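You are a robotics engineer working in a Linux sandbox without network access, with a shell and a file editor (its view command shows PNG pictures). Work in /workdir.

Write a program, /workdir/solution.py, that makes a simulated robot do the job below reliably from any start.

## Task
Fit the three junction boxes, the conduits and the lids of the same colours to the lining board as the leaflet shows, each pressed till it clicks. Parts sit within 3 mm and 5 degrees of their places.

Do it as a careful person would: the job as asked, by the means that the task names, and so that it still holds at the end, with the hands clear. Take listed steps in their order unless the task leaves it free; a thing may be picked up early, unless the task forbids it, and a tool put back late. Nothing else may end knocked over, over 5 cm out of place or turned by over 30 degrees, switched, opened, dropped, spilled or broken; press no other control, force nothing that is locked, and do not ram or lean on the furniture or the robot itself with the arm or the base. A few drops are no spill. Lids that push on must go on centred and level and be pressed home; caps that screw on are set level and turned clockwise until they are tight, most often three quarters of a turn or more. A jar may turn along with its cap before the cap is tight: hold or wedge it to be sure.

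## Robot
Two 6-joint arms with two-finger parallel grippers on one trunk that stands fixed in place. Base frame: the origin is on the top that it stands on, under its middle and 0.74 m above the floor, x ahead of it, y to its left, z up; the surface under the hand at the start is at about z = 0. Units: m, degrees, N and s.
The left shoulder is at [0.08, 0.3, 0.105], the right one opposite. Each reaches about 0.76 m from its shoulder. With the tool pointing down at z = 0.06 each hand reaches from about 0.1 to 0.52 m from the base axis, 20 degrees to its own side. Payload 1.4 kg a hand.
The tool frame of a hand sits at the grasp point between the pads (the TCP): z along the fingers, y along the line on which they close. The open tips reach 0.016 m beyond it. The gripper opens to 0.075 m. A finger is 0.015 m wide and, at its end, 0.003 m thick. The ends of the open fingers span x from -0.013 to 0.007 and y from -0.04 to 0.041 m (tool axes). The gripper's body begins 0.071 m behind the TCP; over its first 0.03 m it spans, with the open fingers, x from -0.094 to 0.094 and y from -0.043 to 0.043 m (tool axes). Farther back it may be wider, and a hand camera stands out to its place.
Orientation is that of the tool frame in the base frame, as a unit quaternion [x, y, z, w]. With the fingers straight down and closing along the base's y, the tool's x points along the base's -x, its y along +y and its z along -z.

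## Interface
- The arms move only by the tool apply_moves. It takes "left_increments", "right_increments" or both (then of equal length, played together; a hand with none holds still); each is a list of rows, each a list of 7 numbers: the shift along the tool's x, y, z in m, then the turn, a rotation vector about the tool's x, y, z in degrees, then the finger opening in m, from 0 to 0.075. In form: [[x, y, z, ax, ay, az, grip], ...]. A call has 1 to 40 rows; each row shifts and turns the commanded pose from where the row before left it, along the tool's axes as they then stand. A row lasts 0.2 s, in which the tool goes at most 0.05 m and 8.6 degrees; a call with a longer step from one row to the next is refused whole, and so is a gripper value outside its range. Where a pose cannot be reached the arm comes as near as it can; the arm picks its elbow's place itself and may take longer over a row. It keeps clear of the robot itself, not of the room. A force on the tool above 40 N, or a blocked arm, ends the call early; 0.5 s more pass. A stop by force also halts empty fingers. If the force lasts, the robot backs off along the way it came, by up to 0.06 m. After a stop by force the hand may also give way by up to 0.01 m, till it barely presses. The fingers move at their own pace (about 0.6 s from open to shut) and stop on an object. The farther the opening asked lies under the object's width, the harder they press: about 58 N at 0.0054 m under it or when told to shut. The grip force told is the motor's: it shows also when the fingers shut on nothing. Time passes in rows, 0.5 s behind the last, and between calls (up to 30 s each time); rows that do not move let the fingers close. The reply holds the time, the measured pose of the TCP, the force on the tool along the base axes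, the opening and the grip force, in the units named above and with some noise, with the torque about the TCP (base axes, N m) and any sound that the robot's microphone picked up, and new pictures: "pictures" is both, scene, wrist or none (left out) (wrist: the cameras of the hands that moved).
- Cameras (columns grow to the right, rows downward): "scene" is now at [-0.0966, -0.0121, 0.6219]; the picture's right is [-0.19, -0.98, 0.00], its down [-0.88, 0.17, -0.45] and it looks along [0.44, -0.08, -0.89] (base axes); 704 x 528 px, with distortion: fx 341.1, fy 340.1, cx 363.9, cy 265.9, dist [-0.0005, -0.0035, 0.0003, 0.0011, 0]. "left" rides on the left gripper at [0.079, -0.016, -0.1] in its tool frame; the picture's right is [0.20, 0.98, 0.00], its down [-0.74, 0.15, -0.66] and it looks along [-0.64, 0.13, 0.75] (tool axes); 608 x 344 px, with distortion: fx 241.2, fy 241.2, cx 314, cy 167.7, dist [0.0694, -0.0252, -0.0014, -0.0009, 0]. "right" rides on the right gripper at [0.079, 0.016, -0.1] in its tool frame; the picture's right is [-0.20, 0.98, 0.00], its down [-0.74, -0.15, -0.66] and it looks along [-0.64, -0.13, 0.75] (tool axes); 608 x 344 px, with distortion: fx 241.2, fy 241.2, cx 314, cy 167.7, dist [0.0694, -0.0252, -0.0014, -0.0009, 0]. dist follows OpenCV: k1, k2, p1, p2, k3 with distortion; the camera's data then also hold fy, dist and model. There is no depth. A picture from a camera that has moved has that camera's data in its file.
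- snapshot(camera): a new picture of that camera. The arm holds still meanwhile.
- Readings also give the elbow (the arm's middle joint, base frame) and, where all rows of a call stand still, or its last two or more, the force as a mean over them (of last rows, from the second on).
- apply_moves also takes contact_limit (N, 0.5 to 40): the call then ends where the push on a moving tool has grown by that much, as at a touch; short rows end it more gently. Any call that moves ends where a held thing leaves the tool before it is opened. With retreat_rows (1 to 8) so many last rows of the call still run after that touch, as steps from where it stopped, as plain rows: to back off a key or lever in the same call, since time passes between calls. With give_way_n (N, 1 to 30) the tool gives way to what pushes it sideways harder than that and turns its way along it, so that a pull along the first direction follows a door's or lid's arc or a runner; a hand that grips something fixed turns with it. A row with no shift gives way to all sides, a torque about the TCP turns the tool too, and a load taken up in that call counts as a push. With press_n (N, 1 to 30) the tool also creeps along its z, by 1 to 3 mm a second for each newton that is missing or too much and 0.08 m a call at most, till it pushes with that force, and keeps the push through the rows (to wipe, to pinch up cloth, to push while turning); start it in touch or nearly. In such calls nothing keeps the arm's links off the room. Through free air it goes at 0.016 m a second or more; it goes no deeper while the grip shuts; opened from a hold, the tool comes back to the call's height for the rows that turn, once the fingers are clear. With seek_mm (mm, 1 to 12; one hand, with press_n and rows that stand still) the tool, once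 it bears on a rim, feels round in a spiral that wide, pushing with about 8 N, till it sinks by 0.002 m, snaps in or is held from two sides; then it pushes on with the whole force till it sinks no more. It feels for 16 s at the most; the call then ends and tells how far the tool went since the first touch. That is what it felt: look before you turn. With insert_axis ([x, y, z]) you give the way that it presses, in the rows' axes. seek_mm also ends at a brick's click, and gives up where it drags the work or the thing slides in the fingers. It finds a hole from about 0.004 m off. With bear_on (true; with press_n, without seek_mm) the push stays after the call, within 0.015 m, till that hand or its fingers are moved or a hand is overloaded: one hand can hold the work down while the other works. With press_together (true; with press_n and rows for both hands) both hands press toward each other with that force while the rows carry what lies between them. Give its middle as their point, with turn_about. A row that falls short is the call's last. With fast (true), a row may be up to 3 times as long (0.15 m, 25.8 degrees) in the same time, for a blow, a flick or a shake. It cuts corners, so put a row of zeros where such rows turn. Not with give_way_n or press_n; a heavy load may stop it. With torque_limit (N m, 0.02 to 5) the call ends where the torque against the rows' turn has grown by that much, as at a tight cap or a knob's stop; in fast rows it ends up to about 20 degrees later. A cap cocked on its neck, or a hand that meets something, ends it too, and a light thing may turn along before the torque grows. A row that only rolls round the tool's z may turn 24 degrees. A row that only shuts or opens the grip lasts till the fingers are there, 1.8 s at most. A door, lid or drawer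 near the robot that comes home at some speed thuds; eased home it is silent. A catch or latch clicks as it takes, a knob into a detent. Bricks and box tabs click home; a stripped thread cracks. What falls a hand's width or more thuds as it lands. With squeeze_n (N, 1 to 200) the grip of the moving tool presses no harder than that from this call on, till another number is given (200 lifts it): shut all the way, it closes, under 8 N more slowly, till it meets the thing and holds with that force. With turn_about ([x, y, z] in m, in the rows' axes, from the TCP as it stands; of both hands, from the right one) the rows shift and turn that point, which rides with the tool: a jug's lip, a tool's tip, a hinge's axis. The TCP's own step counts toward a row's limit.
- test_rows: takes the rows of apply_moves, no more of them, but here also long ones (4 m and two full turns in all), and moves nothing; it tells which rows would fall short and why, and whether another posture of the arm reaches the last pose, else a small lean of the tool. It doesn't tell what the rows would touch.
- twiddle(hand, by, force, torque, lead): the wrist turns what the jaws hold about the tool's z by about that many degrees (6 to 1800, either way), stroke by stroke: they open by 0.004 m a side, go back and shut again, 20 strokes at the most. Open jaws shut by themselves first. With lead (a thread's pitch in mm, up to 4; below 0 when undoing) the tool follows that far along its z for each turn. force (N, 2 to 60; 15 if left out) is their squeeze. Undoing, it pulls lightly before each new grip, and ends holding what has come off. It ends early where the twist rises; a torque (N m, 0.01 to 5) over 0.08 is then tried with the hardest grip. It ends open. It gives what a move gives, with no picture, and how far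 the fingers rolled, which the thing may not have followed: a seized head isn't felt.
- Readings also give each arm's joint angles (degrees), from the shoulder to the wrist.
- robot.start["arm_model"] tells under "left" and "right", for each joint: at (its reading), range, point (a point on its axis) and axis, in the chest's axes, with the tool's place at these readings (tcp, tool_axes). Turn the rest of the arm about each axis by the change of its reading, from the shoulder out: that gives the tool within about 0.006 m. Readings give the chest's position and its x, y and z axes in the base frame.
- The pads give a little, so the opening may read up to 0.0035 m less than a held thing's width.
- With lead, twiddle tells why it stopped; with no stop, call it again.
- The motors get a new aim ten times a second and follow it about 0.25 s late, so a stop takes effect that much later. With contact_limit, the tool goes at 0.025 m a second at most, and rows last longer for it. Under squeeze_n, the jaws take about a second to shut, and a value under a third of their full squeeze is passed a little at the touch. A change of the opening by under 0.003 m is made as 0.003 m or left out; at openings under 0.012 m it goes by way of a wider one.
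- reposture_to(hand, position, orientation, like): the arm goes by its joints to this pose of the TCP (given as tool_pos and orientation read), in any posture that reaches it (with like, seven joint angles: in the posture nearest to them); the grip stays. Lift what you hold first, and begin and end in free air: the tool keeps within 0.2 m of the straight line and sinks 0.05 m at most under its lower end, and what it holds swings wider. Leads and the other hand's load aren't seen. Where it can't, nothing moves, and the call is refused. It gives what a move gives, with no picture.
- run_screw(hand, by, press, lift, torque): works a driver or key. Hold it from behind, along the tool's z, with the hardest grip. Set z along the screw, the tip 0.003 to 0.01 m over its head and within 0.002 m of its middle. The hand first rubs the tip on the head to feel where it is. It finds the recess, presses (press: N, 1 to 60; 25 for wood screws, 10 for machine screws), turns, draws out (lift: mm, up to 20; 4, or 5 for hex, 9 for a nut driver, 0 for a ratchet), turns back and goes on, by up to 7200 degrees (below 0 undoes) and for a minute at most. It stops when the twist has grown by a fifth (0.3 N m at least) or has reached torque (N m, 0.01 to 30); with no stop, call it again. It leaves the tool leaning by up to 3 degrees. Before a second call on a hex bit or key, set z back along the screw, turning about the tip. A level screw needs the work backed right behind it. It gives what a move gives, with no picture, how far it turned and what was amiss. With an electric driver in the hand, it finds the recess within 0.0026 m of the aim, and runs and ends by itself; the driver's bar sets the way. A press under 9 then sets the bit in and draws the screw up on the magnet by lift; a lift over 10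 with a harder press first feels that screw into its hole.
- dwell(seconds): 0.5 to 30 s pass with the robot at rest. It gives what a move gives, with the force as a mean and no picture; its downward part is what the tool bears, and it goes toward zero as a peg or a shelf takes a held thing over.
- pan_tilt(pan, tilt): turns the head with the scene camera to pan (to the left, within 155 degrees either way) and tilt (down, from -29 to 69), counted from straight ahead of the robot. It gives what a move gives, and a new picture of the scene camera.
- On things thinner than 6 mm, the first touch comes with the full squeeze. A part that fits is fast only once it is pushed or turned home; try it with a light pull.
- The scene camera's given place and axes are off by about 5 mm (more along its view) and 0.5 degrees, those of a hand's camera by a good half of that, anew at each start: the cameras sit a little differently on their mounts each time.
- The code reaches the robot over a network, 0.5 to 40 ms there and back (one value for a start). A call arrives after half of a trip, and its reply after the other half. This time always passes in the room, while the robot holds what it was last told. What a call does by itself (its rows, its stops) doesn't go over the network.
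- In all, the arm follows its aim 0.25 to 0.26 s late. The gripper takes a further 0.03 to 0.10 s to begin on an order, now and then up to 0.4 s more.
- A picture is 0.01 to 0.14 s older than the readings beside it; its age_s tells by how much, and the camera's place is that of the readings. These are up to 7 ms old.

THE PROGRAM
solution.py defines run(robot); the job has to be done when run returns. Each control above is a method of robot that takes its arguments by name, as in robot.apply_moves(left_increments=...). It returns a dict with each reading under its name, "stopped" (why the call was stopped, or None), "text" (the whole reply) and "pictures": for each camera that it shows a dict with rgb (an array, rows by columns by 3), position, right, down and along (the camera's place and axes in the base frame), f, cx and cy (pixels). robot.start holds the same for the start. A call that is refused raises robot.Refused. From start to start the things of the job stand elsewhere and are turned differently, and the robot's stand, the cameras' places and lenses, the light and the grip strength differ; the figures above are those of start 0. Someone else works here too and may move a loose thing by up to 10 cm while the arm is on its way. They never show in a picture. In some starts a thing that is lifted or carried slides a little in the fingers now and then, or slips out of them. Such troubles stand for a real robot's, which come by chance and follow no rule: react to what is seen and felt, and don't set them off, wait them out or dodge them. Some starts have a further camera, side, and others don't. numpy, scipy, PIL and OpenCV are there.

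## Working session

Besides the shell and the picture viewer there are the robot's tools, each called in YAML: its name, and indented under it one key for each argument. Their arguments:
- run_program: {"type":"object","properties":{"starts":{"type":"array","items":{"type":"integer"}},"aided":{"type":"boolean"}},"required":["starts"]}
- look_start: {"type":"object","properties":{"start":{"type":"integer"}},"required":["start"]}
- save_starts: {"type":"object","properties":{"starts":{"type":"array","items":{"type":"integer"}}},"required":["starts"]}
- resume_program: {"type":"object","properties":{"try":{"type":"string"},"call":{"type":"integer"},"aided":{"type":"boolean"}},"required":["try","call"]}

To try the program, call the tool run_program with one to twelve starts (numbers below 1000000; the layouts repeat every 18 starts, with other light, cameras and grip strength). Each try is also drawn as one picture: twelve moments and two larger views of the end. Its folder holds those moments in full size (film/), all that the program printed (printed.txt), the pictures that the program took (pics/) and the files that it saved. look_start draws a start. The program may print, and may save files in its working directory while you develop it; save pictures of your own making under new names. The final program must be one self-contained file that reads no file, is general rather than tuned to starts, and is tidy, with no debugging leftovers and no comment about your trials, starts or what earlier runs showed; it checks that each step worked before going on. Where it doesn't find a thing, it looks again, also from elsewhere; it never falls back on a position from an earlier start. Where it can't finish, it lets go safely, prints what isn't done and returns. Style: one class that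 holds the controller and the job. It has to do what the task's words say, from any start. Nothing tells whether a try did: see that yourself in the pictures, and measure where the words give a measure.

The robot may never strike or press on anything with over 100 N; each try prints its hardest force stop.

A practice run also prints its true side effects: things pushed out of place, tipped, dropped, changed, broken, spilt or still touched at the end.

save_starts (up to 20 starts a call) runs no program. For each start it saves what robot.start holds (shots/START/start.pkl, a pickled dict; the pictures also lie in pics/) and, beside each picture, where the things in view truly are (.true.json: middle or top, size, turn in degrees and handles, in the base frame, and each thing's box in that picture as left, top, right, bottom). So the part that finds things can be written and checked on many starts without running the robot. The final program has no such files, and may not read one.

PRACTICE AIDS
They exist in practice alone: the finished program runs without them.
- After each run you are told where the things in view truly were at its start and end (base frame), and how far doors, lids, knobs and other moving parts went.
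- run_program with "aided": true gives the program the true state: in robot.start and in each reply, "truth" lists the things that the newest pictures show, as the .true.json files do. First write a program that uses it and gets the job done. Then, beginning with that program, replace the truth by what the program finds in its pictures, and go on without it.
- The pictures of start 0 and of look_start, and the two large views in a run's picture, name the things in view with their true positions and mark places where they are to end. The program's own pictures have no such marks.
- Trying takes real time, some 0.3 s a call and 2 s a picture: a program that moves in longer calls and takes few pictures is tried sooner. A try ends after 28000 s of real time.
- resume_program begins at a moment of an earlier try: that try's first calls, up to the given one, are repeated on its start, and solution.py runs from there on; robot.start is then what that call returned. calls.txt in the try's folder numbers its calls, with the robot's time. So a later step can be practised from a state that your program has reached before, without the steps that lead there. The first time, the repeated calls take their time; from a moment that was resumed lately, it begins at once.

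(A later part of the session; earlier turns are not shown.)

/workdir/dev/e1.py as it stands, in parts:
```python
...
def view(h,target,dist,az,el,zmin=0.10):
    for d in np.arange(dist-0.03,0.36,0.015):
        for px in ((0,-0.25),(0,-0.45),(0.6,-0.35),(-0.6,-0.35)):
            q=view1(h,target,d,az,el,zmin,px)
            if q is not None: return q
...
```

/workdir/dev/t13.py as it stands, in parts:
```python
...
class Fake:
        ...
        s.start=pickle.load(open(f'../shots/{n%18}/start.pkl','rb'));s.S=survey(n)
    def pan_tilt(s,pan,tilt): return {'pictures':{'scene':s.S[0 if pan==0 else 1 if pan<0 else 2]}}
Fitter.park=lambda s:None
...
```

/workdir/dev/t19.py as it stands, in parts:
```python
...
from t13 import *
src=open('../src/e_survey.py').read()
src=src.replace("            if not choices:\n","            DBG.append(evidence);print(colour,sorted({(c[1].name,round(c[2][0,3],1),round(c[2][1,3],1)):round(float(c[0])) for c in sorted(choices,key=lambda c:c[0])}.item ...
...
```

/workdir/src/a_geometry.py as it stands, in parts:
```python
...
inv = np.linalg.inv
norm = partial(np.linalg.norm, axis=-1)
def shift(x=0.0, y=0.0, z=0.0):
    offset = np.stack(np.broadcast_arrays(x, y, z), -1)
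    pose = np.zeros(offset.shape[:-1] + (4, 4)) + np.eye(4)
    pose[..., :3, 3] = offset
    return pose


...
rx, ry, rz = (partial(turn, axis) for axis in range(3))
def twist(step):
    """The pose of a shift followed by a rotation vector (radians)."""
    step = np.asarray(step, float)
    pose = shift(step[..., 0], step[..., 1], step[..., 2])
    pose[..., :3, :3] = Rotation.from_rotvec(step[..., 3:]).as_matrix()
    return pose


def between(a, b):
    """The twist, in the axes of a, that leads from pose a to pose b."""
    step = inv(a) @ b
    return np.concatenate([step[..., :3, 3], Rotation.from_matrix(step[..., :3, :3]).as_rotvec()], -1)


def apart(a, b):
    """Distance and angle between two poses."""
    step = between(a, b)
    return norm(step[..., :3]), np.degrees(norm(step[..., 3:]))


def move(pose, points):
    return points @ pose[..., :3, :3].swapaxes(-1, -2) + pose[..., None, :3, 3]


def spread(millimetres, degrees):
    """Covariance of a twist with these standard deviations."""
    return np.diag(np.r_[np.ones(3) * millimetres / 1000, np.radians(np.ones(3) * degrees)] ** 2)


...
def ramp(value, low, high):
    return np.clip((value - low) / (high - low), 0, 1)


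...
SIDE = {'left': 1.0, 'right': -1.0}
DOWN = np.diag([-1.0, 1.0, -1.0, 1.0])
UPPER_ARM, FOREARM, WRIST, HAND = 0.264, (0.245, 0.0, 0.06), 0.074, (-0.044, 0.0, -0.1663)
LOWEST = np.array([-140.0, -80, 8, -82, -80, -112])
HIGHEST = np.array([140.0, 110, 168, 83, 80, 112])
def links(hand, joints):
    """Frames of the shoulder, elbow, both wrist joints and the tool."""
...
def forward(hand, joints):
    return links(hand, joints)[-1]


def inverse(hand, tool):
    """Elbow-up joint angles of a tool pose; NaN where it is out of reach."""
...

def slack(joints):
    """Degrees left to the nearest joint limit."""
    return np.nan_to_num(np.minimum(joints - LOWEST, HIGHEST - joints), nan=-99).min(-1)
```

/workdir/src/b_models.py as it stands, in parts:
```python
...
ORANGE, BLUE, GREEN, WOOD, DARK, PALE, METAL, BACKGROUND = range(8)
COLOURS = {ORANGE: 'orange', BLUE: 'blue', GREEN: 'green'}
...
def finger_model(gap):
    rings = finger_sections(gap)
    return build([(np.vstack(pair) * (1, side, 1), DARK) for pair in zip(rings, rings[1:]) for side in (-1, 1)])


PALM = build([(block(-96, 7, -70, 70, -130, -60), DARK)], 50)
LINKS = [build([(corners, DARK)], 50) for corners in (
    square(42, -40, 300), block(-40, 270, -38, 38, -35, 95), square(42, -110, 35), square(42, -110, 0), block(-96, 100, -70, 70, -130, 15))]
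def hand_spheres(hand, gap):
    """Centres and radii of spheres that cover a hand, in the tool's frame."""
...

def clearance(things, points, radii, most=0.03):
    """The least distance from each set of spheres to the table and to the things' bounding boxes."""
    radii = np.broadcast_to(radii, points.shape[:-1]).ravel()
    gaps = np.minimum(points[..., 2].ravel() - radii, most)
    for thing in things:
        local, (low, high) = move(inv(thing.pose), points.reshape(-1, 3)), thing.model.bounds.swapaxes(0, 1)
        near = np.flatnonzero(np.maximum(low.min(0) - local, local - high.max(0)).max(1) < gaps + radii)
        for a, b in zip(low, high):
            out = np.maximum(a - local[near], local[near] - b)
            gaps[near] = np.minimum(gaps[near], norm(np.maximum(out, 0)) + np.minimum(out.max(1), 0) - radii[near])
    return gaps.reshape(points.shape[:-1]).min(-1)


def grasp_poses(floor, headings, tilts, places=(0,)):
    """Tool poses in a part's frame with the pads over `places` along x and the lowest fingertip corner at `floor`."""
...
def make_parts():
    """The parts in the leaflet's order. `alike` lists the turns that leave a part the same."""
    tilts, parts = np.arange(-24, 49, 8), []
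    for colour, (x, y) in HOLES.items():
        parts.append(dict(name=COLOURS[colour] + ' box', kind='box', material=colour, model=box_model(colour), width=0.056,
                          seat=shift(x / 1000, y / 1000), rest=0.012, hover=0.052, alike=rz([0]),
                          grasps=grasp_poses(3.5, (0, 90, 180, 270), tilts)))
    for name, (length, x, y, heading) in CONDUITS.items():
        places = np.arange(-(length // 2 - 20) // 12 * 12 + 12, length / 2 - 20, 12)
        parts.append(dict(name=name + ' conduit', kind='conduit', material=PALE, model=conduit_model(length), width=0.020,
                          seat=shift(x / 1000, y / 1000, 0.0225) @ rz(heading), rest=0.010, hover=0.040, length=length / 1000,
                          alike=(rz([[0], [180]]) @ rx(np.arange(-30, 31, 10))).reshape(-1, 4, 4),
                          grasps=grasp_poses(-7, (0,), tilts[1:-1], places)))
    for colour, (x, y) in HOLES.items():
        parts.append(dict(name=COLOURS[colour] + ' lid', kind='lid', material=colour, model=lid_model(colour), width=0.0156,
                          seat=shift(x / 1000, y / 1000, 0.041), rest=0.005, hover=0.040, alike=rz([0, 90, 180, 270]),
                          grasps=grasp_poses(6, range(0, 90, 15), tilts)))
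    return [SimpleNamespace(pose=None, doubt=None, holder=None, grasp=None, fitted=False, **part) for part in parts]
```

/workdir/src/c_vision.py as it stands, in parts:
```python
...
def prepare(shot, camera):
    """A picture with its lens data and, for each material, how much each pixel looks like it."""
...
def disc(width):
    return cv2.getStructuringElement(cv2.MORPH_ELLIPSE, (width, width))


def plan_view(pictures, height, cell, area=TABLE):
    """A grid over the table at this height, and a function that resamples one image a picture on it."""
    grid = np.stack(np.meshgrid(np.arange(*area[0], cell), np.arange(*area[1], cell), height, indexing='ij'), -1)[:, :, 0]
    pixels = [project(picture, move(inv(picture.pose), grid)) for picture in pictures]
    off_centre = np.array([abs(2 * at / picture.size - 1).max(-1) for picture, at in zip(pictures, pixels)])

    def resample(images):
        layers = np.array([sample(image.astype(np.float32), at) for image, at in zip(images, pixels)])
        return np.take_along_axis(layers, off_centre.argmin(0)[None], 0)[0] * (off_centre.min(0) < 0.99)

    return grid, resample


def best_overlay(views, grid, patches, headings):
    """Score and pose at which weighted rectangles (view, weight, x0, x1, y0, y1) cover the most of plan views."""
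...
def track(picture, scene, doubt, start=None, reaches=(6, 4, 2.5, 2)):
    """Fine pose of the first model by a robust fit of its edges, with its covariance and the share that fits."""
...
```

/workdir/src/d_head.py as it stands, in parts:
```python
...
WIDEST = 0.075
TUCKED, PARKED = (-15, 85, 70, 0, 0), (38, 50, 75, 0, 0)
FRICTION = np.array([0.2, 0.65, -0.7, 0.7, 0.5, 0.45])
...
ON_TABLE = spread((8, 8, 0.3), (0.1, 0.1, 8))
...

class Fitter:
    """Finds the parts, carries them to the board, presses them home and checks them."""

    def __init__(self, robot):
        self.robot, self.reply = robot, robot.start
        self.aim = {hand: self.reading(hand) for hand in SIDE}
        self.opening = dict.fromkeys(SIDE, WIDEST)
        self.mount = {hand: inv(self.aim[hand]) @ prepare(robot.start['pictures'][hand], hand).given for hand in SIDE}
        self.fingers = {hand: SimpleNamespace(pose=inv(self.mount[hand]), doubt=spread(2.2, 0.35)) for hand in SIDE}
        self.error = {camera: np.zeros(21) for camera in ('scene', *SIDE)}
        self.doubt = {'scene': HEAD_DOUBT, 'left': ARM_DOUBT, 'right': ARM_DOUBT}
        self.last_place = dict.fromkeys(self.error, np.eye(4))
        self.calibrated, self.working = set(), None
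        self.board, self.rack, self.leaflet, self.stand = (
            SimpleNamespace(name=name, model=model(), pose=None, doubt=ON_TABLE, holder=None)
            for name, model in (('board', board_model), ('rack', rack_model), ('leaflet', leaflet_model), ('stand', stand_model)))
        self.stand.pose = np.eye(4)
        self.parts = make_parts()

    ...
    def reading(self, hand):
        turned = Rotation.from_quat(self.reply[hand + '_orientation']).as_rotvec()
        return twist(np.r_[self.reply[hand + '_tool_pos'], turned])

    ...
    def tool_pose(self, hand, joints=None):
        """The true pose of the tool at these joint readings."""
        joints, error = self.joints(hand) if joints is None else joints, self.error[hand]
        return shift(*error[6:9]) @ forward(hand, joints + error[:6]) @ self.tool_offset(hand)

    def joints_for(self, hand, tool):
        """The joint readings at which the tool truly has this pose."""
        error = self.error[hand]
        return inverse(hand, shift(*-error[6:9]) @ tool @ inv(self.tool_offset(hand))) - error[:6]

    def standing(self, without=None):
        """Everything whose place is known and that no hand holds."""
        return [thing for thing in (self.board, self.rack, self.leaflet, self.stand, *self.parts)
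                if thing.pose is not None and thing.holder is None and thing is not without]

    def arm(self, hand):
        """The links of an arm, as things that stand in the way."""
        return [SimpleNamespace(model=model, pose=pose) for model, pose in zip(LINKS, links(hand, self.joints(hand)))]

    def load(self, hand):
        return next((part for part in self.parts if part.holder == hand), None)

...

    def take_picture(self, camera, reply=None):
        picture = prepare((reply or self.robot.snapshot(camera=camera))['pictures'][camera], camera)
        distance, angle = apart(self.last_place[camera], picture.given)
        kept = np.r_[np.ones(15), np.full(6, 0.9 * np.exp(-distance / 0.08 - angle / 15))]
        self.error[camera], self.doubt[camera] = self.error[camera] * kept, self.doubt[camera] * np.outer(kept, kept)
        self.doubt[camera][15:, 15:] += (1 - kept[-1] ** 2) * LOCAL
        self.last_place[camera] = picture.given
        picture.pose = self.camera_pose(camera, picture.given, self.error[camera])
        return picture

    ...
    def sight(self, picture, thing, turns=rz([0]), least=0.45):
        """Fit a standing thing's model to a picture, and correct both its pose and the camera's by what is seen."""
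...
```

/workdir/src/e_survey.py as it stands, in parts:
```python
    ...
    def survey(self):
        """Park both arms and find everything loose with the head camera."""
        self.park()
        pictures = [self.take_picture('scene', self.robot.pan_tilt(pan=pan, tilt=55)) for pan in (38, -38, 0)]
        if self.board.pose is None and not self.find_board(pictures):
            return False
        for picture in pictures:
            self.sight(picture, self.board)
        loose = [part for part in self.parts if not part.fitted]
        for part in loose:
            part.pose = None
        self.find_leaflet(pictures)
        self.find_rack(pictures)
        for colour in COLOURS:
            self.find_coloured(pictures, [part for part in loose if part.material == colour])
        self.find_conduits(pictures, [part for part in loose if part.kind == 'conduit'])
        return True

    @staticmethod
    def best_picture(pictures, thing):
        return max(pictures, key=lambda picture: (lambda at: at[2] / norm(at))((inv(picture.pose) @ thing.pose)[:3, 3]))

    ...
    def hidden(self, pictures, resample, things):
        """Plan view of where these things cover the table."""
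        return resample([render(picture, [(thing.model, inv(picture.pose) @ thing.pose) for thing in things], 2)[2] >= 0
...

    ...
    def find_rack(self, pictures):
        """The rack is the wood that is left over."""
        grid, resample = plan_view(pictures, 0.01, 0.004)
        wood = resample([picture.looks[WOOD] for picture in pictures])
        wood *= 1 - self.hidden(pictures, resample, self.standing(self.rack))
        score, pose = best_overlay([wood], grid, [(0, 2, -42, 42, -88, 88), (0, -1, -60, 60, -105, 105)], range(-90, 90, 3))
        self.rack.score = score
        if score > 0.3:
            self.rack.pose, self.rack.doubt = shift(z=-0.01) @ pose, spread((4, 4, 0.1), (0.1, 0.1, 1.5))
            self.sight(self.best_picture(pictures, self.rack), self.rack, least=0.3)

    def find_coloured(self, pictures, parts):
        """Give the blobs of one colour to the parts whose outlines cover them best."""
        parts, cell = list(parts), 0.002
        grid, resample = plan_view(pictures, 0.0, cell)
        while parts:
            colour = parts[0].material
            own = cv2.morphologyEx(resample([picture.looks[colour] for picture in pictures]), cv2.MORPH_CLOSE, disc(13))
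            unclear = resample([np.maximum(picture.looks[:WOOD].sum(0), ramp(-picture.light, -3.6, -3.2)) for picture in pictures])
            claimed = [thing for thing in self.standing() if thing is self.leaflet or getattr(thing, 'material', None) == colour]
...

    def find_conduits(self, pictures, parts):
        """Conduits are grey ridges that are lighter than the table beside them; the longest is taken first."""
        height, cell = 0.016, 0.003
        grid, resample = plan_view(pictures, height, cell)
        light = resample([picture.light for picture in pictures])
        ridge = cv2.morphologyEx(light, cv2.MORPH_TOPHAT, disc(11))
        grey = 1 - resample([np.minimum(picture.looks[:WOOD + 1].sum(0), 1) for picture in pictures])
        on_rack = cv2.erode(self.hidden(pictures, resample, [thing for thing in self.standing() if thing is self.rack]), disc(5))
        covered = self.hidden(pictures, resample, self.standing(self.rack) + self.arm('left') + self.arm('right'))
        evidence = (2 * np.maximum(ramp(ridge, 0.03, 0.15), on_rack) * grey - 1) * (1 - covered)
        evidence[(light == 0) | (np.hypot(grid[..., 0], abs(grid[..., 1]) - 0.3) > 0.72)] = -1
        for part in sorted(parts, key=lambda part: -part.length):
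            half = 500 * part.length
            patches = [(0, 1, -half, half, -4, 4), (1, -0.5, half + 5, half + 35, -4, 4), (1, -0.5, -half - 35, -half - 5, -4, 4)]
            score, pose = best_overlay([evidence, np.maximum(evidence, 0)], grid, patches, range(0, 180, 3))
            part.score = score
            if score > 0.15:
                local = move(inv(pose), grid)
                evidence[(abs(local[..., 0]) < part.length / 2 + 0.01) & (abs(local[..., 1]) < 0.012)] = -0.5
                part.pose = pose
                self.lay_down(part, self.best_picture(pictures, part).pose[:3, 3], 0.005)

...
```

View /workdir/view/a.png

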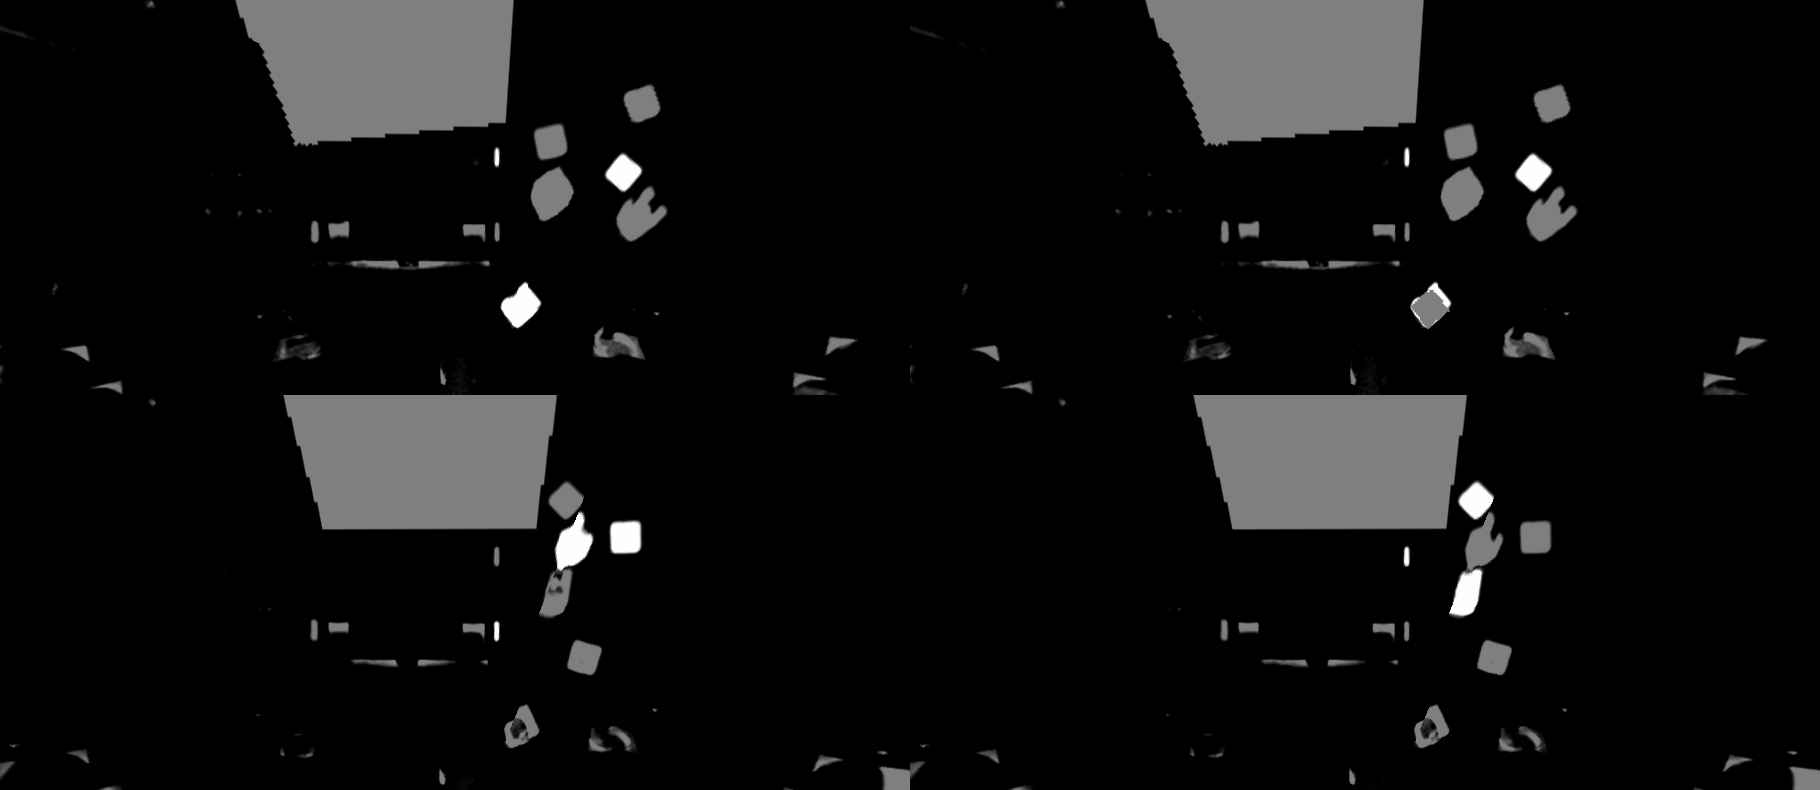

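```bash
cd /workdir; python3 - <<'E'
p='src/e_survey.py';s=open(p).read()
a=s.index('    def find_coloured');b=s.index('    def find_conduits')
s=s[:a]+'''    def find_coloured(self, pictures, part):
        """Put a box or lid on the unclaimed blob of its colour that its outline covers best."""
        colour, cell, best = part.material, 0.002, 0
        grid, resample = plan_view(pictures, 0.0, cell)
        own = cv2.morphologyEx(resample([picture.looks[colour] for picture in pictures]), cv2.MORPH_CLOSE, disc(13))
        unclear = resample([np.maximum(picture.looks[:WOOD].sum(0), ramp(-picture.light, -3.6, -3.2)) for picture in pictures])
        claimed = [thing for thing in self.standing() if thing is self.leaflet or getattr(thing, 'material', None) == colour]
        evidence = (own - 1 + np.maximum(own, unclear)) * (1 - self.hidden(pictures, resample, claimed + self.arms(pictures)))
        _, _, stats, centres = cv2.connectedComponentsWithStats((evidence > 0).astype(np.uint8))
        for column, row in centres[1:][stats[1:, cv2.CC_STAT_AREA] * cell ** 2 > 0.001].astype(int):
            spot = shift(*grid[row, column])
            eye = self.best_picture(pictures, spot).pose[:3, 3]
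            window = np.s_[max(row - 60, 0):row + 60, max(column - 60, 0):column + 60]
            for pose in spot @ rz(np.arange(0, 90, 10)) @ shift(z=part.rest):
                corners = move(pose, part.model.corners)
                shadow = (eye + (corners - eye) * eye[2] / (eye[2] - corners[:, 2:]))[:, :2]
                middle, outline = shadow.mean(0), np.zeros((101, 101), np.float32)
                cv2.fillConvexPoly(outline, cv2.convexHull(((shadow - middle) / cell + 50.5)[:, ::-1].astype(np.int32)), 1)
                score = cv2.filter2D(evidence[window], -1, outline, borderType=cv2.BORDER_CONSTANT)
                if score.max() > max(best, 0.4 * outline.sum()):
                    offset = (grid[window].reshape(-1, 3)[score.argmax(), :2] - middle) * (1 - pose[2, 3] / eye[2])
                    best, part.pose = score.max(), shift(*offset) @ pose
        if best:
            part.doubt = spread((3, 3, 0.3), (0.1, 0.1, 6))
            self.sight(self.best_picture(pictures, part.pose), part, part.turns, 0.3)
            part.doubt = ON_TABLE

'''+s[b:]
s=s.replace('''        for colour in COLOURS:
            self.find_coloured(pictures, [part for part in loose if part.material == colour])
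''','''        for part in loose:
            if part.material in COLOURS:
                self.find_coloured(pictures, part)
''')
s=s.replace('''    def best_picture(pictures, thing):
        return max(pictures, key=lambda picture: (lambda at: at[2] / norm(at))((inv(picture.pose) @ thing.pose)[:3, 3]))''','''    def best_picture(pictures, pose):
        """The picture that shows this pose nearest to its middle."""
        places = np.array([(inv(picture.pose) @ pose)[:3, 3] for picture in pictures])
        return pictures[np.argmax(places[:, 2] / norm(places))]''')
s=s.replace("self.best_picture(pictures, self.rack)","self.best_picture(pictures, self.rack.pose)").replace("self.best_picture(pictures, part).pose","self.best_picture(pictures, pose).pose")
s=s.replace("self.standing(self.rack) + self.arm('left') + self.arm('right')","self.standing(self.rack) + self.arms(pictures)")
s=s.replace('''        wood = resample([picture.looks[WOOD] for picture in pictures])
        wood *= 1 - self.hidden(pictures, resample, self.standing(self.rack))
        score, pose = best_overlay([wood], grid, [(0, 2, -42, 42, -88, 88), (0, -1, -60, 60, -105, 105)], range(-90, 90, 3))
''','''        free = 1 - self.hidden(pictures, resample, self.standing(self.rack))
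        wood = resample([picture.looks[WOOD] for picture in pictures]) * free
        tubes = ridges(resample([picture.light for picture in pictures]), 0.004) * (1 - wood) * free
        patches = [(0, 2, -42, 42, -88, 88), (0, -1, -60, 60, -105, 105), (1, 0.6, -42, 42, -88, 88)]
        score, pose = best_overlay([wood, tubes], grid, patches, range(-90, 90, 3))
''')
s=s.replace('''        ridge = cv2.morphologyEx(light, cv2.MORPH_TOPHAT, disc(11))
''','').replace("ramp(ridge, 0.03, 0.15)","ridges(light, cell)")
s=s.replace('''        pictures = [self.take_picture('scene', self.robot.pan_tilt(pan=pan, tilt=55)) for pan in (38, -38, 0)]
''','''        pictures = [self.turn_head(pan) for pan in (38, -38, 0)]
''')
s=s.replace('''    @staticmethod
    def best_picture''','''    def turn_head(self, pan):
        self.robot.pan_tilt(pan=pan, tilt=55)
        self.reply = self.robot.dwell(seconds=0.5)
        return self.take_picture('scene')

    @staticmethod
    def best_picture''')
open(p,'w').write(s)

p='src/c_vision.py';s=open(p).read()
s=s.replace('''def plan_view(''','''def ridges(light, cell):
    """How much each cell of a plan view looks like a light strip no wider than a conduit."""
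    return ramp(cv2.morphologyEx(light, cv2.MORPH_TOPHAT, disc(2 * round(0.015 / cell) + 1)), 0.03, 0.15)


def plan_view(''')
open(p,'w').write(s)

p='src/d_head.py';s=open(p).read()
s=s.replace('''    def arm(self, hand):
        """The links of an arm, as things that stand in the way."""
        return [SimpleNamespace(model=model, pose=pose) for model, pose in zip(LINKS, links(hand, self.joints(hand)))]
''','''    def arms(self, pictures):
        """The links of the arms that did not take these pictures."""
        return [SimpleNamespace(model=model, pose=pose) for hand in SIDE if hand != pictures[0].camera
                for model, pose in zip(LINKS, links(hand, self.joints(hand)))]
''')
s=s.replace('''    def take_picture(self, camera, reply=None):
        picture = prepare((reply or self.robot.snapshot(camera=camera))['pictures'][camera], camera)''','''    def take_picture(self, camera):
        picture = prepare(self.robot.snapshot(camera=camera)['pictures'][camera], camera)''')
s=s.replace('''class Fitter:''','''class Setback(Exception):
    """A step did not work as planned."""


class Fitter:''')
s=s.replace("self.calibrated, self.working = set(), None","self.calibrated, self.parked, self.clicks = set(), set(), 0")
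s+='''
    def sight_fingers(self, picture):
        """Correct where the fingers are in their camera's view."""
        fingers = self.fingers[picture.camera]
        model = finger_model(round(1000 * self.reply[picture.camera + '_finger_gap']))
        found = track(picture, [(model, fingers.pose), (PALM, fingers.pose)], fingers.doubt, reaches=(10, 6, 4, 2.5, 2))
        if found.fit > 0.4:
            fingers.pose, fingers.doubt = found.pose, found.doubt + spread(0.5, 0.05)

    def sight_load(self, picture, part):
        """Correct how a part sits in the hand."""
        tool = self.fingers[picture.camera].pose
        scene = [(part.model, tool @ inv(part.grasp))] + self.scene(picture, part)
        found = track(picture, scene, part.play, reaches=(10, 6, 4, 2.5, 2))
        if found.fit < 0.45:
            return False
        part.grasp = inv(found.pose) @ tool
        return True
'''
open(p,'w').write(s)

p='src/a_geometry.py';s=open(p).read()
s=s.replace("LOWEST = np.array([-140.0, -80, 8, -82, -80, -112])","LOWEST = np.array([-140.0, -80, 28, -82, -80, -112])")
s=s.replace('''def slack(joints):''','''def arm_spheres(hand, joints):
    """Centres of spheres that cover the forearm and the wrist."""
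    _, elbow, pitch, side, _ = (frame[..., :3, 3] for frame in links(hand, joints))
    return np.stack([side, *np.linspace(pitch, elbow, 6)], -2)


def raised(joints, degrees):
    """The same posture with the whole arm swung up at the shoulder."""
    return joints - np.multiply.outer(degrees, (0, 1, 0, 0, 0, 0))


def slack(joints):''')
open(p,'w').write(s)

p='src/b_models.py';s=open(p).read()
s=s.replace('''hover=0.052, alike=rz([0]),
''','''hover=0.052, alike=rz([0]),
                          turns=rz([0, 90, 180, 270]), play=spread(2, 2),
''')
s=s.replace('''        places = np.arange(-(length // 2 - 20) // 12 * 12 + 12, length / 2 - 20, 12)
''','''        places = np.arange(-7, 8) * length / 20
''')
s=s.replace('''                          grasps=grasp_poses(-7,''','''                          turns=rz([0]), play=spread((3, 1, 2), (0.01, 2, 1)),
                          grasps=grasp_poses(-7,''')
s=s.replace('''                          grasps=grasp_poses(6,''','''                          turns=rz([0]), play=spread(1.5, (1, 2, 3)),
                          grasps=grasp_poses(6,''')
open(p,'w').write(s)
E
cat > src/f_motion.py <<'E'
    # ------------------------------------------------------------ moving

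    def play(self, hand, poses, **options):
        """Lead an arm's aim through these poses; False if the robot stopped on the way."""
        rows = []
        for pose in poses:
            step = between(self.aim[hand], pose)
            offset, turned = step[:3].round(4), np.degrees(step[3:]).round(1)
            self.aim[hand] = self.aim[hand] @ twist(np.r_[offset, np.radians(turned)])
            rows.append([*offset.tolist(), *turned.tolist(), self.opening[hand]])
        for first in range(0, len(rows), 40):
            self.reply = self.robot.apply_moves(**{hand + '_increments': rows[first:first + 40]}, pictures='none', **options)
            self.clicks += self.reply['text'].count('click')
            if self.reply['stopped']:
                self.aim[hand] = self.reading(hand)
                return False
        return True

    def follow(self, hand, waypoints, step=0.035, **options):
        """Turn the joints evenly from each waypoint to the next."""
        path, poses = [inverse(hand, self.aim[hand]), *waypoints], []
        if np.isnan(path).any():
            raise Setback('a pose is out of reach')
        for a, b in zip(path, path[1:]):
            fine = forward(hand, np.linspace(a, b, 21))
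            distance, angle = apart(fine[:-1], fine[1:])
            count = int(20 * max(distance.max() / step, angle.max() / 8)) + 1
            poses += list(forward(hand, np.linspace(a, b, count + 1)[1:])) + [fine[-1]] * (count > 1)
        return self.play(hand, poses, **options)

    def glide(self, hand, tool, step=0.01, **options):
        """Move the tool straight to a pose, leading each joint by as much as its friction holds it back."""
        start = self.tool_pose(hand)
        count = int(apart(start, tool)[0] / step) + 1
        path = self.joints_for(hand, start @ twist(np.linspace(0, 1, count + 1)[1:, None] * between(start, tool)))
        return self.follow(hand, path + abs(FRICTION) * np.tanh((path - self.joints(hand)) / 0.15), **options)

    def settle(self, hand, tool):
        """Bring the tool exactly to a nearby pose in free air: a fading shake frees the joints from their friction."""
        goal = self.joints_for(hand, tool)
        fade = np.linspace(2, 0, 11) * (-1) ** np.arange(11)
        for _ in range(3):
            if not self.follow(hand, [goal, *(goal + np.outer(fade, FRICTION))]):
                raise Setback('the arm was stopped')
            self.aim[hand] = self.reading(hand)
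            distance, angle = apart(self.tool_pose(hand), tool)
            if distance < 0.0012 and angle < 0.4:
                return

    def set_fingers(self, hand, opening):
        self.opening[hand] = float(np.clip(opening, 0, WIDEST))
        self.play(hand, [self.aim[hand]] * 3)

    def room(self, hand, joints, gap, things, load=None, most=0.03):
        """How far the arm, the hand and its load stay from these things, for each row of joint angles."""
        spheres, tools = hand_spheres(hand, gap), self.tool_pose(hand, joints)
        room = np.minimum(clearance(things, move(tools, spheres[:, :3]), spheres[:, 3], most),
                          clearance(things, arm_spheres(hand, joints + self.error[hand][:6]), 0.045, most))
        if load is not None:
            points = move(tools @ inv(load.grasp), load.model.points[::len(load.model.points) // 120])
            upper_arm = move(inv(links(hand, joints)[0]), points)
            room = np.minimum(room, np.minimum(clearance(things, points, 0, most), norm(upper_arm[..., :2]).min(-1) - 0.045))
        return room

    def travel(self, hand, goal):
        """Go to these joint angles by the lowest of some arches that keeps clear of everything."""
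        if hand in self.parked:
            self.parked.remove(hand)
            self.follow(hand, [np.r_[self.joints(hand)[0], TUCKED], np.r_[goal[0], TUCKED]])
        start, choices = self.joints(hand), []
        arches = sorted(((a, b) for a in (0, 6, 14, 25) for b in (0, 6, 14, 25)), key=sum)
        routes = [[raised(start, a)] * (a > 0) + [raised(goal, b)] * (b > 0) + [goal] for a, b in arches]
        routes += [[raised(start, a), np.r_[start[0], TUCKED[:4], start[5]], np.r_[goal[0], TUCKED[:4], goal[5]], raised(goal, a), goal]
                   for a in (12, 0)]
        for route in routes:
            path = np.vstack([np.linspace(a, b, int(abs(b - a).max() / 3) + 3) for a, b in zip([start] + route, route)])
            room = self.room(hand, path, self.reply[hand + '_finger_gap'], self.standing(), self.load(hand))
            gone = np.r_[0, np.cumsum(norm(np.diff(forward(hand, path)[:, :3, 3], axis=0)))]
            needed = np.minimum(0.028, np.minimum(room[0] + 0.3 * gone, room[-1] + 0.3 * (gone[-1] - gone)) - 0.003)
            choices.append(((needed - room).max(), route))
            if choices[-1][0] <= 0:
                break
        if not self.follow(hand, min(choices, key=lambda choice: choice[0])[1]):
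            raise Setback('the arm was stopped')

    def park(self, hands=tuple(SIDE)):
        """Fold arms away to the rear, where they hide nothing and are in nobody's way."""
        for hand in hands:
            if hand not in self.parked:
                self.travel(hand, np.r_[self.joints(hand)[0], TUCKED])
                self.follow(hand, [np.r_[137 * SIDE[hand], TUCKED], np.r_[137 * SIDE[hand], PARKED]])
                self.parked.add(hand)

    def viewpoint(self, hand, point, roll=0.0):
        """Joint angles from which a hand's camera sees this point from well above everything."""
        base = shift(0.06, 0.3 * SIDE[hand])
        x, y = point[:2] - base[:2, 3]
        radii = np.clip(np.hypot(x, y) - 0.12, 0.2, 0.42) - np.arange(0, 0.2, 0.02)
        tools = base @ rz(np.degrees(np.arctan2(y, x))) @ shift(radii[:, None], 0, 0.17) @ ry(-np.arange(0, 41, 4)) @ rz(roll) @ DOWN
        joints = self.joints_for(hand, tools).reshape(-1, 6)
        joints = joints[slack(joints) > 4]
        return joints[np.argmax(self.room(hand, joints, WIDEST, self.standing(), most=0.05).round(3))]

    def take_up(self, hand):
        """Make this the working arm; the first time, learn its errors from some views of the board."""
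        self.park([other for other in SIDE if other != hand])
        if hand in self.calibrated:
            return
        seen = 0
        for y, roll in ((0, 0), (-0.12, 35), (0.12, -35), (0, 20), (0.12, 0), (-0.12, 0)):
            self.travel(hand, self.viewpoint(hand, move(self.board.pose, np.array([0, y, 0]))[0], roll))
            picture = self.take_picture(hand)
            self.sight_fingers(picture)
            seen += self.sight(picture, self.board)
            if seen == 3:
                self.calibrated.add(hand)
                return
        raise Setback("the hand's camera does not find the board")

E
cat > src/g_plan.py <<'E'
    # ------------------------------------------------------------ planning

    def seat(self, part):
        return self.board.pose @ part.seat

    @staticmethod
    def backed_off(tool, distance):
        """The tool moved as nearly upward as it can with a part between its fingers."""
        up = np.array([0, 0, 1]) - tool[..., 2:3, 1] * tool[..., :3, 1]
        return shift(*np.moveaxis(distance * up / norm(up)[..., None], -1, 0)) @ tool

    def rate(self, hand, part, site):
        """For each grasp of a part: what it costs to hold the part so at this site, and the part's best pose for that."""
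        poses = site @ part.alike
        tools = poses[:, None] @ part.grasps
        stack = self.joints_for(hand, np.array([self.backed_off(tools, lift) for lift in (0, 0.006, 0.02, part.hover)]))
        spare, cost = slack(stack).min(0), np.full(tools.shape[:2], np.inf)
        able = spare > 2
        if able.any():
            room = self.room(hand, stack[:, able], part.width + 0.005, self.standing(part))
            _, shoulder, elbow, pitch, side, _ = stack[0, able].T
            lean = 180 - shoulder - elbow - pitch
            cost[able] = (2 * ramp(-spare[able], -12, -2) ** 2 + 4 * ramp(-room[1:].min(0), -0.01, 0) ** 2 + 20 * ramp(-room.min(0), -0.001, 0.002)
                          + ((lean - 10) / 30) ** 2 + (side / 30) ** 2 + 2 * ramp(-elbow, -75, -35) ** 2)
        cost += (part.grasps[:, 0, 3] / 0.04) ** 2 * (part.kind == 'conduit')
        return cost.min(0), poses[cost.argmin(0)]

    def free_sites(self, part):
        """Poses on the table between the arms where a part can be put down to be taken anew."""
        headings = np.arange(0, 360, 45) if part.kind == 'box' else np.arange(0, 180, 45) if part.kind == 'conduit' else [0]
        x, y = np.mgrid[0.1:0.5:0.02, -0.5:0.51:0.05].reshape(2, -1)
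        sites = (shift(x, y, part.rest)[:, None] @ rz(headings))
        things = self.standing(part)
        points = move(shift(z=0.001) @ sites, part.model.points[::len(part.model.points) // 60])
        free = clearance(things, points, 0, table=False).min(1)
        order = np.argsort(abs(y) - 8 * free)
        chosen = []
        for index in order[free[order] > 0.012]:
            if len(chosen) < 4 and all(np.hypot(x[index] - x[other], y[index] - y[other]) > 0.08 for other in chosen):
                chosen.append(index)
        return sites[chosen].reshape(-1, 4, 4)

    def plan(self, part):
        """The cheapest way to carry a part to its seat, or to a site from where that goes better."""
        def best_carry(source, target):
            costs = {hand: source[hand][0] + target[hand][0] for hand in SIDE}
            hand = min(SIDE, key=lambda hand: costs[hand].min())
            index = costs[hand].argmin()
            return SimpleNamespace(cost=costs[hand][index], hand=hand, grasp=part.grasps[index], final=target is seat,
                                   source=source[hand][1][index], target=target[hand][1][index])

        here, seat = ({hand: self.rate(hand, part, site) for hand in SIDE} for site in (part.pose, self.seat(part)))
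        best = best_carry(here, seat)
        if best.cost > min(seat[hand][0].min() for hand in SIDE) + min(here[hand][0].min() for hand in SIDE) + 3:
            for site in self.free_sites(part):
                there = {hand: self.rate(hand, part, site) for hand in SIDE}
                carry = best_carry(here, there)
                carry.cost += best_carry(there, seat).cost + 1.5
                best = min(best, carry, key=lambda carry: carry.cost)
        if best.cost > 40:
            raise Setback('no hand can take it there')
        return best

E
python3 - <<'E'
p='/workdir/src/b_models.py';s=open(p).read()
s=s.replace("def clearance(things, points, radii, most=0.03):","def clearance(things, points, radii, most=0.03, table=True):")
s=s.replace("gaps = np.minimum(points[..., 2].ravel() - radii, most)","gaps = np.minimum(points[..., 2].ravel() - radii, most) if table else np.full(len(radii), most)")
open(p,'w').write(s)
p='/workdir/dev/t13.py';s=open(p).read()
s=s.replace("    def pan_tilt(s,pan,tilt): return {'pictures':{'scene':s.S[0 if pan==0 else 1 if pan<0 else 2]}}","    def pan_tilt(s,pan,tilt): s.pan=pan\n    def dwell(s,seconds): return s.start\n    def snapshot(s,camera): return {'pictures':{'scene':s.S[0 if s.pan==0 else 1 if s.pan<0 else 2]}}")
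open(p,'w').write(s)
E
cd dev; export OMP_NUM_THREADS=1; (python3 t13.py 'range(18,27)' > /tmp/o1 2>&1 & python3 t13.py 'range(27,36)' > /tmp/o2 2>&1; wait); cat /tmp/o1 /tmp/o2 | cut -c1-200
```

```text
18 11s 24,-1/-177 | 12,2/2 | 13,2/88 | s 10,13,0/-1(0.99) | m 5,12,0/2(1.00) | l 12,12,1/-2(1.00) | 14,1/1 | 12,0/-0 | green lid MISSING | 6,1/8 L0.59 R0.50 [ 34.  342.8   1.1]
19 11s 2,5/92 | 2,8/92 | 3,6/88 | s 4,8,-2/-3(0.98) | m -2,1,0/0(1.00) | l -2,1,0/0(1.00) | 3,5/-3 | 4,4/-4 | 6,5/1 | 0,3/1 L0.80 R0.50 [ 32.9 343.6   0.1]
20 11s -2,1/89 | -6,2/85 | -2,-0/89 | s -0,0,0/-6(0.98) | m 1,-1,0/0(1.00) | l -0,-0,0/-1(1.00) | -2,-0/-0 | -1,0/-0 | -3,3/2 | -4,-5/1 L0.78 R0.51 [ 35.9 341.9  -0.1]
21 11s -3,-0/93 | -2,0/92 | -3,0/90 | s 6,4,-2/2(0.91) | m 4,2,0/0(1.00) | l 2,-0,0/1(1.00) | -3,-0/-2 | -1,-0/1 | -0,-1/-2 | 5,-4/-1 L0.76 R0.51 [ 32.5 343.5   0.5]
22 10s -4,-3/93 | -5,-5/90 | -9,0/5 | s 3,-10,0/-1(0.99) | m 1,-8,0/-0(1.00) | l 8,-3,0/-1(1.00) | -4,-5/1 | -3,-7/-2 | -9,-2/5 L0.60 R0.52 [ 30.3 341.3   0.8]
23 11s -1,1/90 | -3,3/88 | -3,4/93 | s 1,-0,0/1(0.94) | m -1,-4,0/-1(0.99) | l 2,4,0/1(1.00) | 1,2/-0 | -1,2/-2 | -1,1/-2 | 0,-2/0 L0.79 R0.52 [ 34.8 340.8  -0.1]
24 11s -1,-1/87 | -4,-2/86 | -1,-1/90 | s 7,-2,0/-3(0.93) | m 7,-1,0/0(1.00) | l 8,0,0/0(1.00) | 1,-3/-1 | 0,-2/-2 | 1,-1/-0 | 3,-10/0 L0.80 R0.50 [ 32.8 342.1   0.4]
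25 10s 2,10/91 | -0,16/2 | -1,11/-4 | s -8,10,0/5(1.00) | m -5,13,0/1(0.99) | l -7,11,0/0(1.00) | 4,15/2 | 12,11/7 | 13,11/3 | -1,8/3 L0.79 R0.54 [ 33.  335.6  -2.9]
26 10s -3,3/91 | -2,4/92 | -3,2/5 | s -2,-0,0/0(1.00) | m -2,2,0/0(1.00) | l 1,5,0/0(1.00) | 0,3/1 | 0,2/-2 | -1,3/-1 | -5,-4/4 L0.77 R0.47 [ 37.1 340.9  -2.1]
27 11s -1,-3/92 | -2,-5/178 | -1,-2/90 | s 6,-1,0/-1(1.00) | m -39,-4,0/2(0.63) | l 4,-3,0/1(1.00) | -2,-4/0 | -1,-4/0 | -2,-2/-6 | -1,-11/1 L0.79 R0.56 [ 33.4 343.7   0.3]
28 11s 0,2/91 | -2,1/88 | -3,6/90 | s -7,7,0/1(0.85) | m 1,-4,0/0(1.00) | l 1,-0,0/2(1.00) | 4,-1/-1 | 3,-1/2 | 2,0/-3 | 0,-6/2 L0.79 R0.52 [ 34.5 343.    0.1]
29 11s -3,1/91 | -3,1/92 | -4,1/96 | s -1,-2,0/7(1.00) | m -0,-2,0/2(0.99) | l -2,-5,0/0(1.00) | 0,-1/-2 | -1,1/0 | -4,-0/1 | -4,-7/4 L0.79 R0.51 [ 36.4 343.   -0.1]
30 11s 1,11/89 | -3,9/-39 | -1,12/80 | s -10,0,0/-3(1.00) | m -7,1,0/0(1.00) | l -9,-0,0/1(1.00) | 2,11/-0 | 3,12/-1 | -7,13/-4 | -4,-1/-2 L0.78 R0.52 [ 33.2 340.6   0.1]
31 11s 2,3/91 | 5,7/87 | 3,4/92 | s -3,2,0/2(1.00) | m -2,5,0/0(1.00) | l -1,7,0/1(1.00) | 5,4/1 | 4,4/-0 | 5,3/1 | 3,4/0 L0.77 R0.51 [ 32.7 342.5   0.4]
32 11s 1,-8/90 | -2,-8/93 | 8,-14/180 | s 4,-12,-6/-7(1.00) | m 7,-10,0/0(1.00) | l 10,-6,0/-1(1.00) | -6,-9/2 | 0,-6/-1 | -5,-4/-1 | 1,-12/0 L0.77 R0.52 [ 35.8 342.6  -0. ]
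33 11s 4,-11/89 | 1,-8/93 | -2,-6/92 | s 7,-2,0/-1(1.00) | m 11,-6,0/0(1.00) | l 9,-2,0/0(1.00) | 0,-8/-1 | 2,-7/-1 | 3,-9/4 L0.75 R0.48 [ 34.2 336.6  -1.7]
34 11s -3,0/88 | -3,-2/90 | -2,2/89 | s 4,0,0/3(0.99) | m 4,5,-2/-1(0.97) | l 1,-1,0/0(1.00) | -0,0/-0 | -0,0/-0 | -1,-1/2 | -1,-8/2 L0.80 R0.54 [ 35.4 343.3  -0.5]
35 10s -5,-0/87 | -3,3/87 | -3,-1/94 | s 3,-3,0/5(1.00) | m 4,-2,0/0(1.00) | l 4,-4,0/1(1.00) | -0,0/1 | -1,-0/2 | 0,0/-0 | 8,-7/0 L0.76 R0.51 [ 35.2 342.2  -0.1]
```

```bash
cd /workdir/dev; cat > t20.py <<'E'
from t13 import *
def world(n):
    F=Fitter(Fake(n));W=pickle.load(open(f'/tmp/world{n}.pkl','rb'))
    for t in [F.board,F.rack,F.leaflet]+F.parts:
        if t.name in W: t.pose,t.doubt=W[t.name]
    return F
def desc(F,part,c):
    o=''
    for T in (c.source,c.target):
        q=F.joints_for(c.hand,T@c.grasp);r=F.room(c.hand,F.joints_for(c.hand,np.array([F.backed_off(T@c.grasp,l) for l in(0,.006,.02,part.hover)])),part.width+0.005,F.standing(part))
        o+=' l%.0f s%.0f r%.0f'%(180-q[1:4].sum(),q[4],r[1:].min()*1000)
    return '%s%s %.1f%s%s'%(c.hand[0],'' if c.final else '*',c.cost,o,' x%.0f'%(c.grasp[0,3]*1000) if part.kind=='conduit' else '')
if __name__=='__main__':
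  for n in eval(sys.argv[1]):
    F=world(n);out=[];t0=time.time()
    for part in F.parts:
        if part.pose is None: continue
        for k in range(4):
            try: c=F.plan(part)
            except Setback as e: out.append(part.name+' FAIL');break
            if not c.final or c.cost>4 or k: out.append(part.name+' '+desc(F,part,c))
            part.pose=c.target
            if c.final: break
        part.pose=F.seat(part)
    print(n%18,'y%.2f'%F.board.pose[1,3],'%.0fs'%(time.time()-t0),' | '.join(out),flush=True)
E
export OMP_NUM_THREADS=1; (python3 t20.py 'range(18,27)' > /tmp/o1 2>&1 & python3 t20.py 'range(27,36)' > /tmp/o2 2>&1; wait); cat /tmp/o1 /tmp/o2
```

```text
0 y-0.09 7s 
1 y-0.09 8s 
2 y-0.00 8s 
3 y-0.00 12s blue box r* 1.7 l7 s5 r22 l7 s-4 r21 | blue box r 0.1 l5 s6 r22 l6 s-5 r10 | green box r* 1.7 l5 s6 r21 l7 s-4 r21 | green box r 0.1 l5 s6 r22 l7 s-4 r9
4 y-0.20 11s orange box r* 1.7 l6 s-5 r22 l4 s7 r21 | orange box r 0.1 l7 s-3 r22 l6 s5 r9 | green box r* 3.9 l38 s-14 r21 l40 s7 r21 | green box r 0.0 l8 s1 r22 l8 s1 r9
5 y0.20 28s green box r* 1.7 l6 s5 r22 l8 s1 r21 | green box l 0.2 l16 s-2 r18 l13 s9 r10 | short conduit l* 3.0 l6 s-5 r9 l8 s-2 r9 x-29 | short conduit l 0.3 l16 s-4 r9 l12 s11 r8 x-4 | orange lid r* 1.6 l8 s-2 r17 l8 s1 r17 | orange lid l 0.1 l16 s-0 r17 l16 s2 r18
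6 y0.20 9s orange box r* 1.7 l8 s-2 r22 l6 s5 r21 | orange box l 0.1 l14 s-7 r22 l16 s-3 r9
7 y0.21 9s blue box r* 2.0 l13 s-10 r21 l16 s3 r22 | blue box l 0.1 l8 s-1 r22 l5 s6 r9 | orange lid r* 1.7 l16 s4 r17 l16 s-3 r17 | orange lid l 0.1 l16 s-1 r17 l16 s1 r18
8 y0.10 9s orange box r* 1.5 l8 s1 r22 l8 s1 r17 | orange box l 0.0 l8 s-1 r22 l8 s3 r9
9 y0.05 9s blue box r* 3.2 l3 s24 r18 l-8 s-23 r20 | blue box r 0.1 l8 s1 r21 l6 s-6 r9
10 y0.10 10s orange box r* 1.7 l8 s0 r10 l5 s6 r10 | orange box l 0.1 l5 s-6 r21 l7 s3 r10
11 y-0.10 9s orange box r* 1.6 l7 s-4 r22 l8 s1 r21 | orange box l 0.1 l8 s-1 r17 l5 s6 r9
12 y0.10 8s 
13 y0.05 6s 
14 y0.09 9s blue box r* 1.9 l13 s10 r22 l15 s-6 r22 | blue box r 0.2 l4 s7 r21 l5 s-6 r9
15 y-0.20 9s blue box r* 2.0 l8 s14 r22 l15 s-6 r22 | blue box r 0.1 l4 s7 r21 l8 s1 r9
16 y0.05 10s orange box r* 1.7 l8 s2 r22 l5 s6 r10 | orange box l 0.1 l5 s-6 r22 l7 s4 r9
17 y-0.10 32s short conduit l* 2.4 l14 s9 r7 l16 s-3 r9 x11 | short conduit r 0.3 l16 s3 r9 l16 s-4 r8 x-4
```

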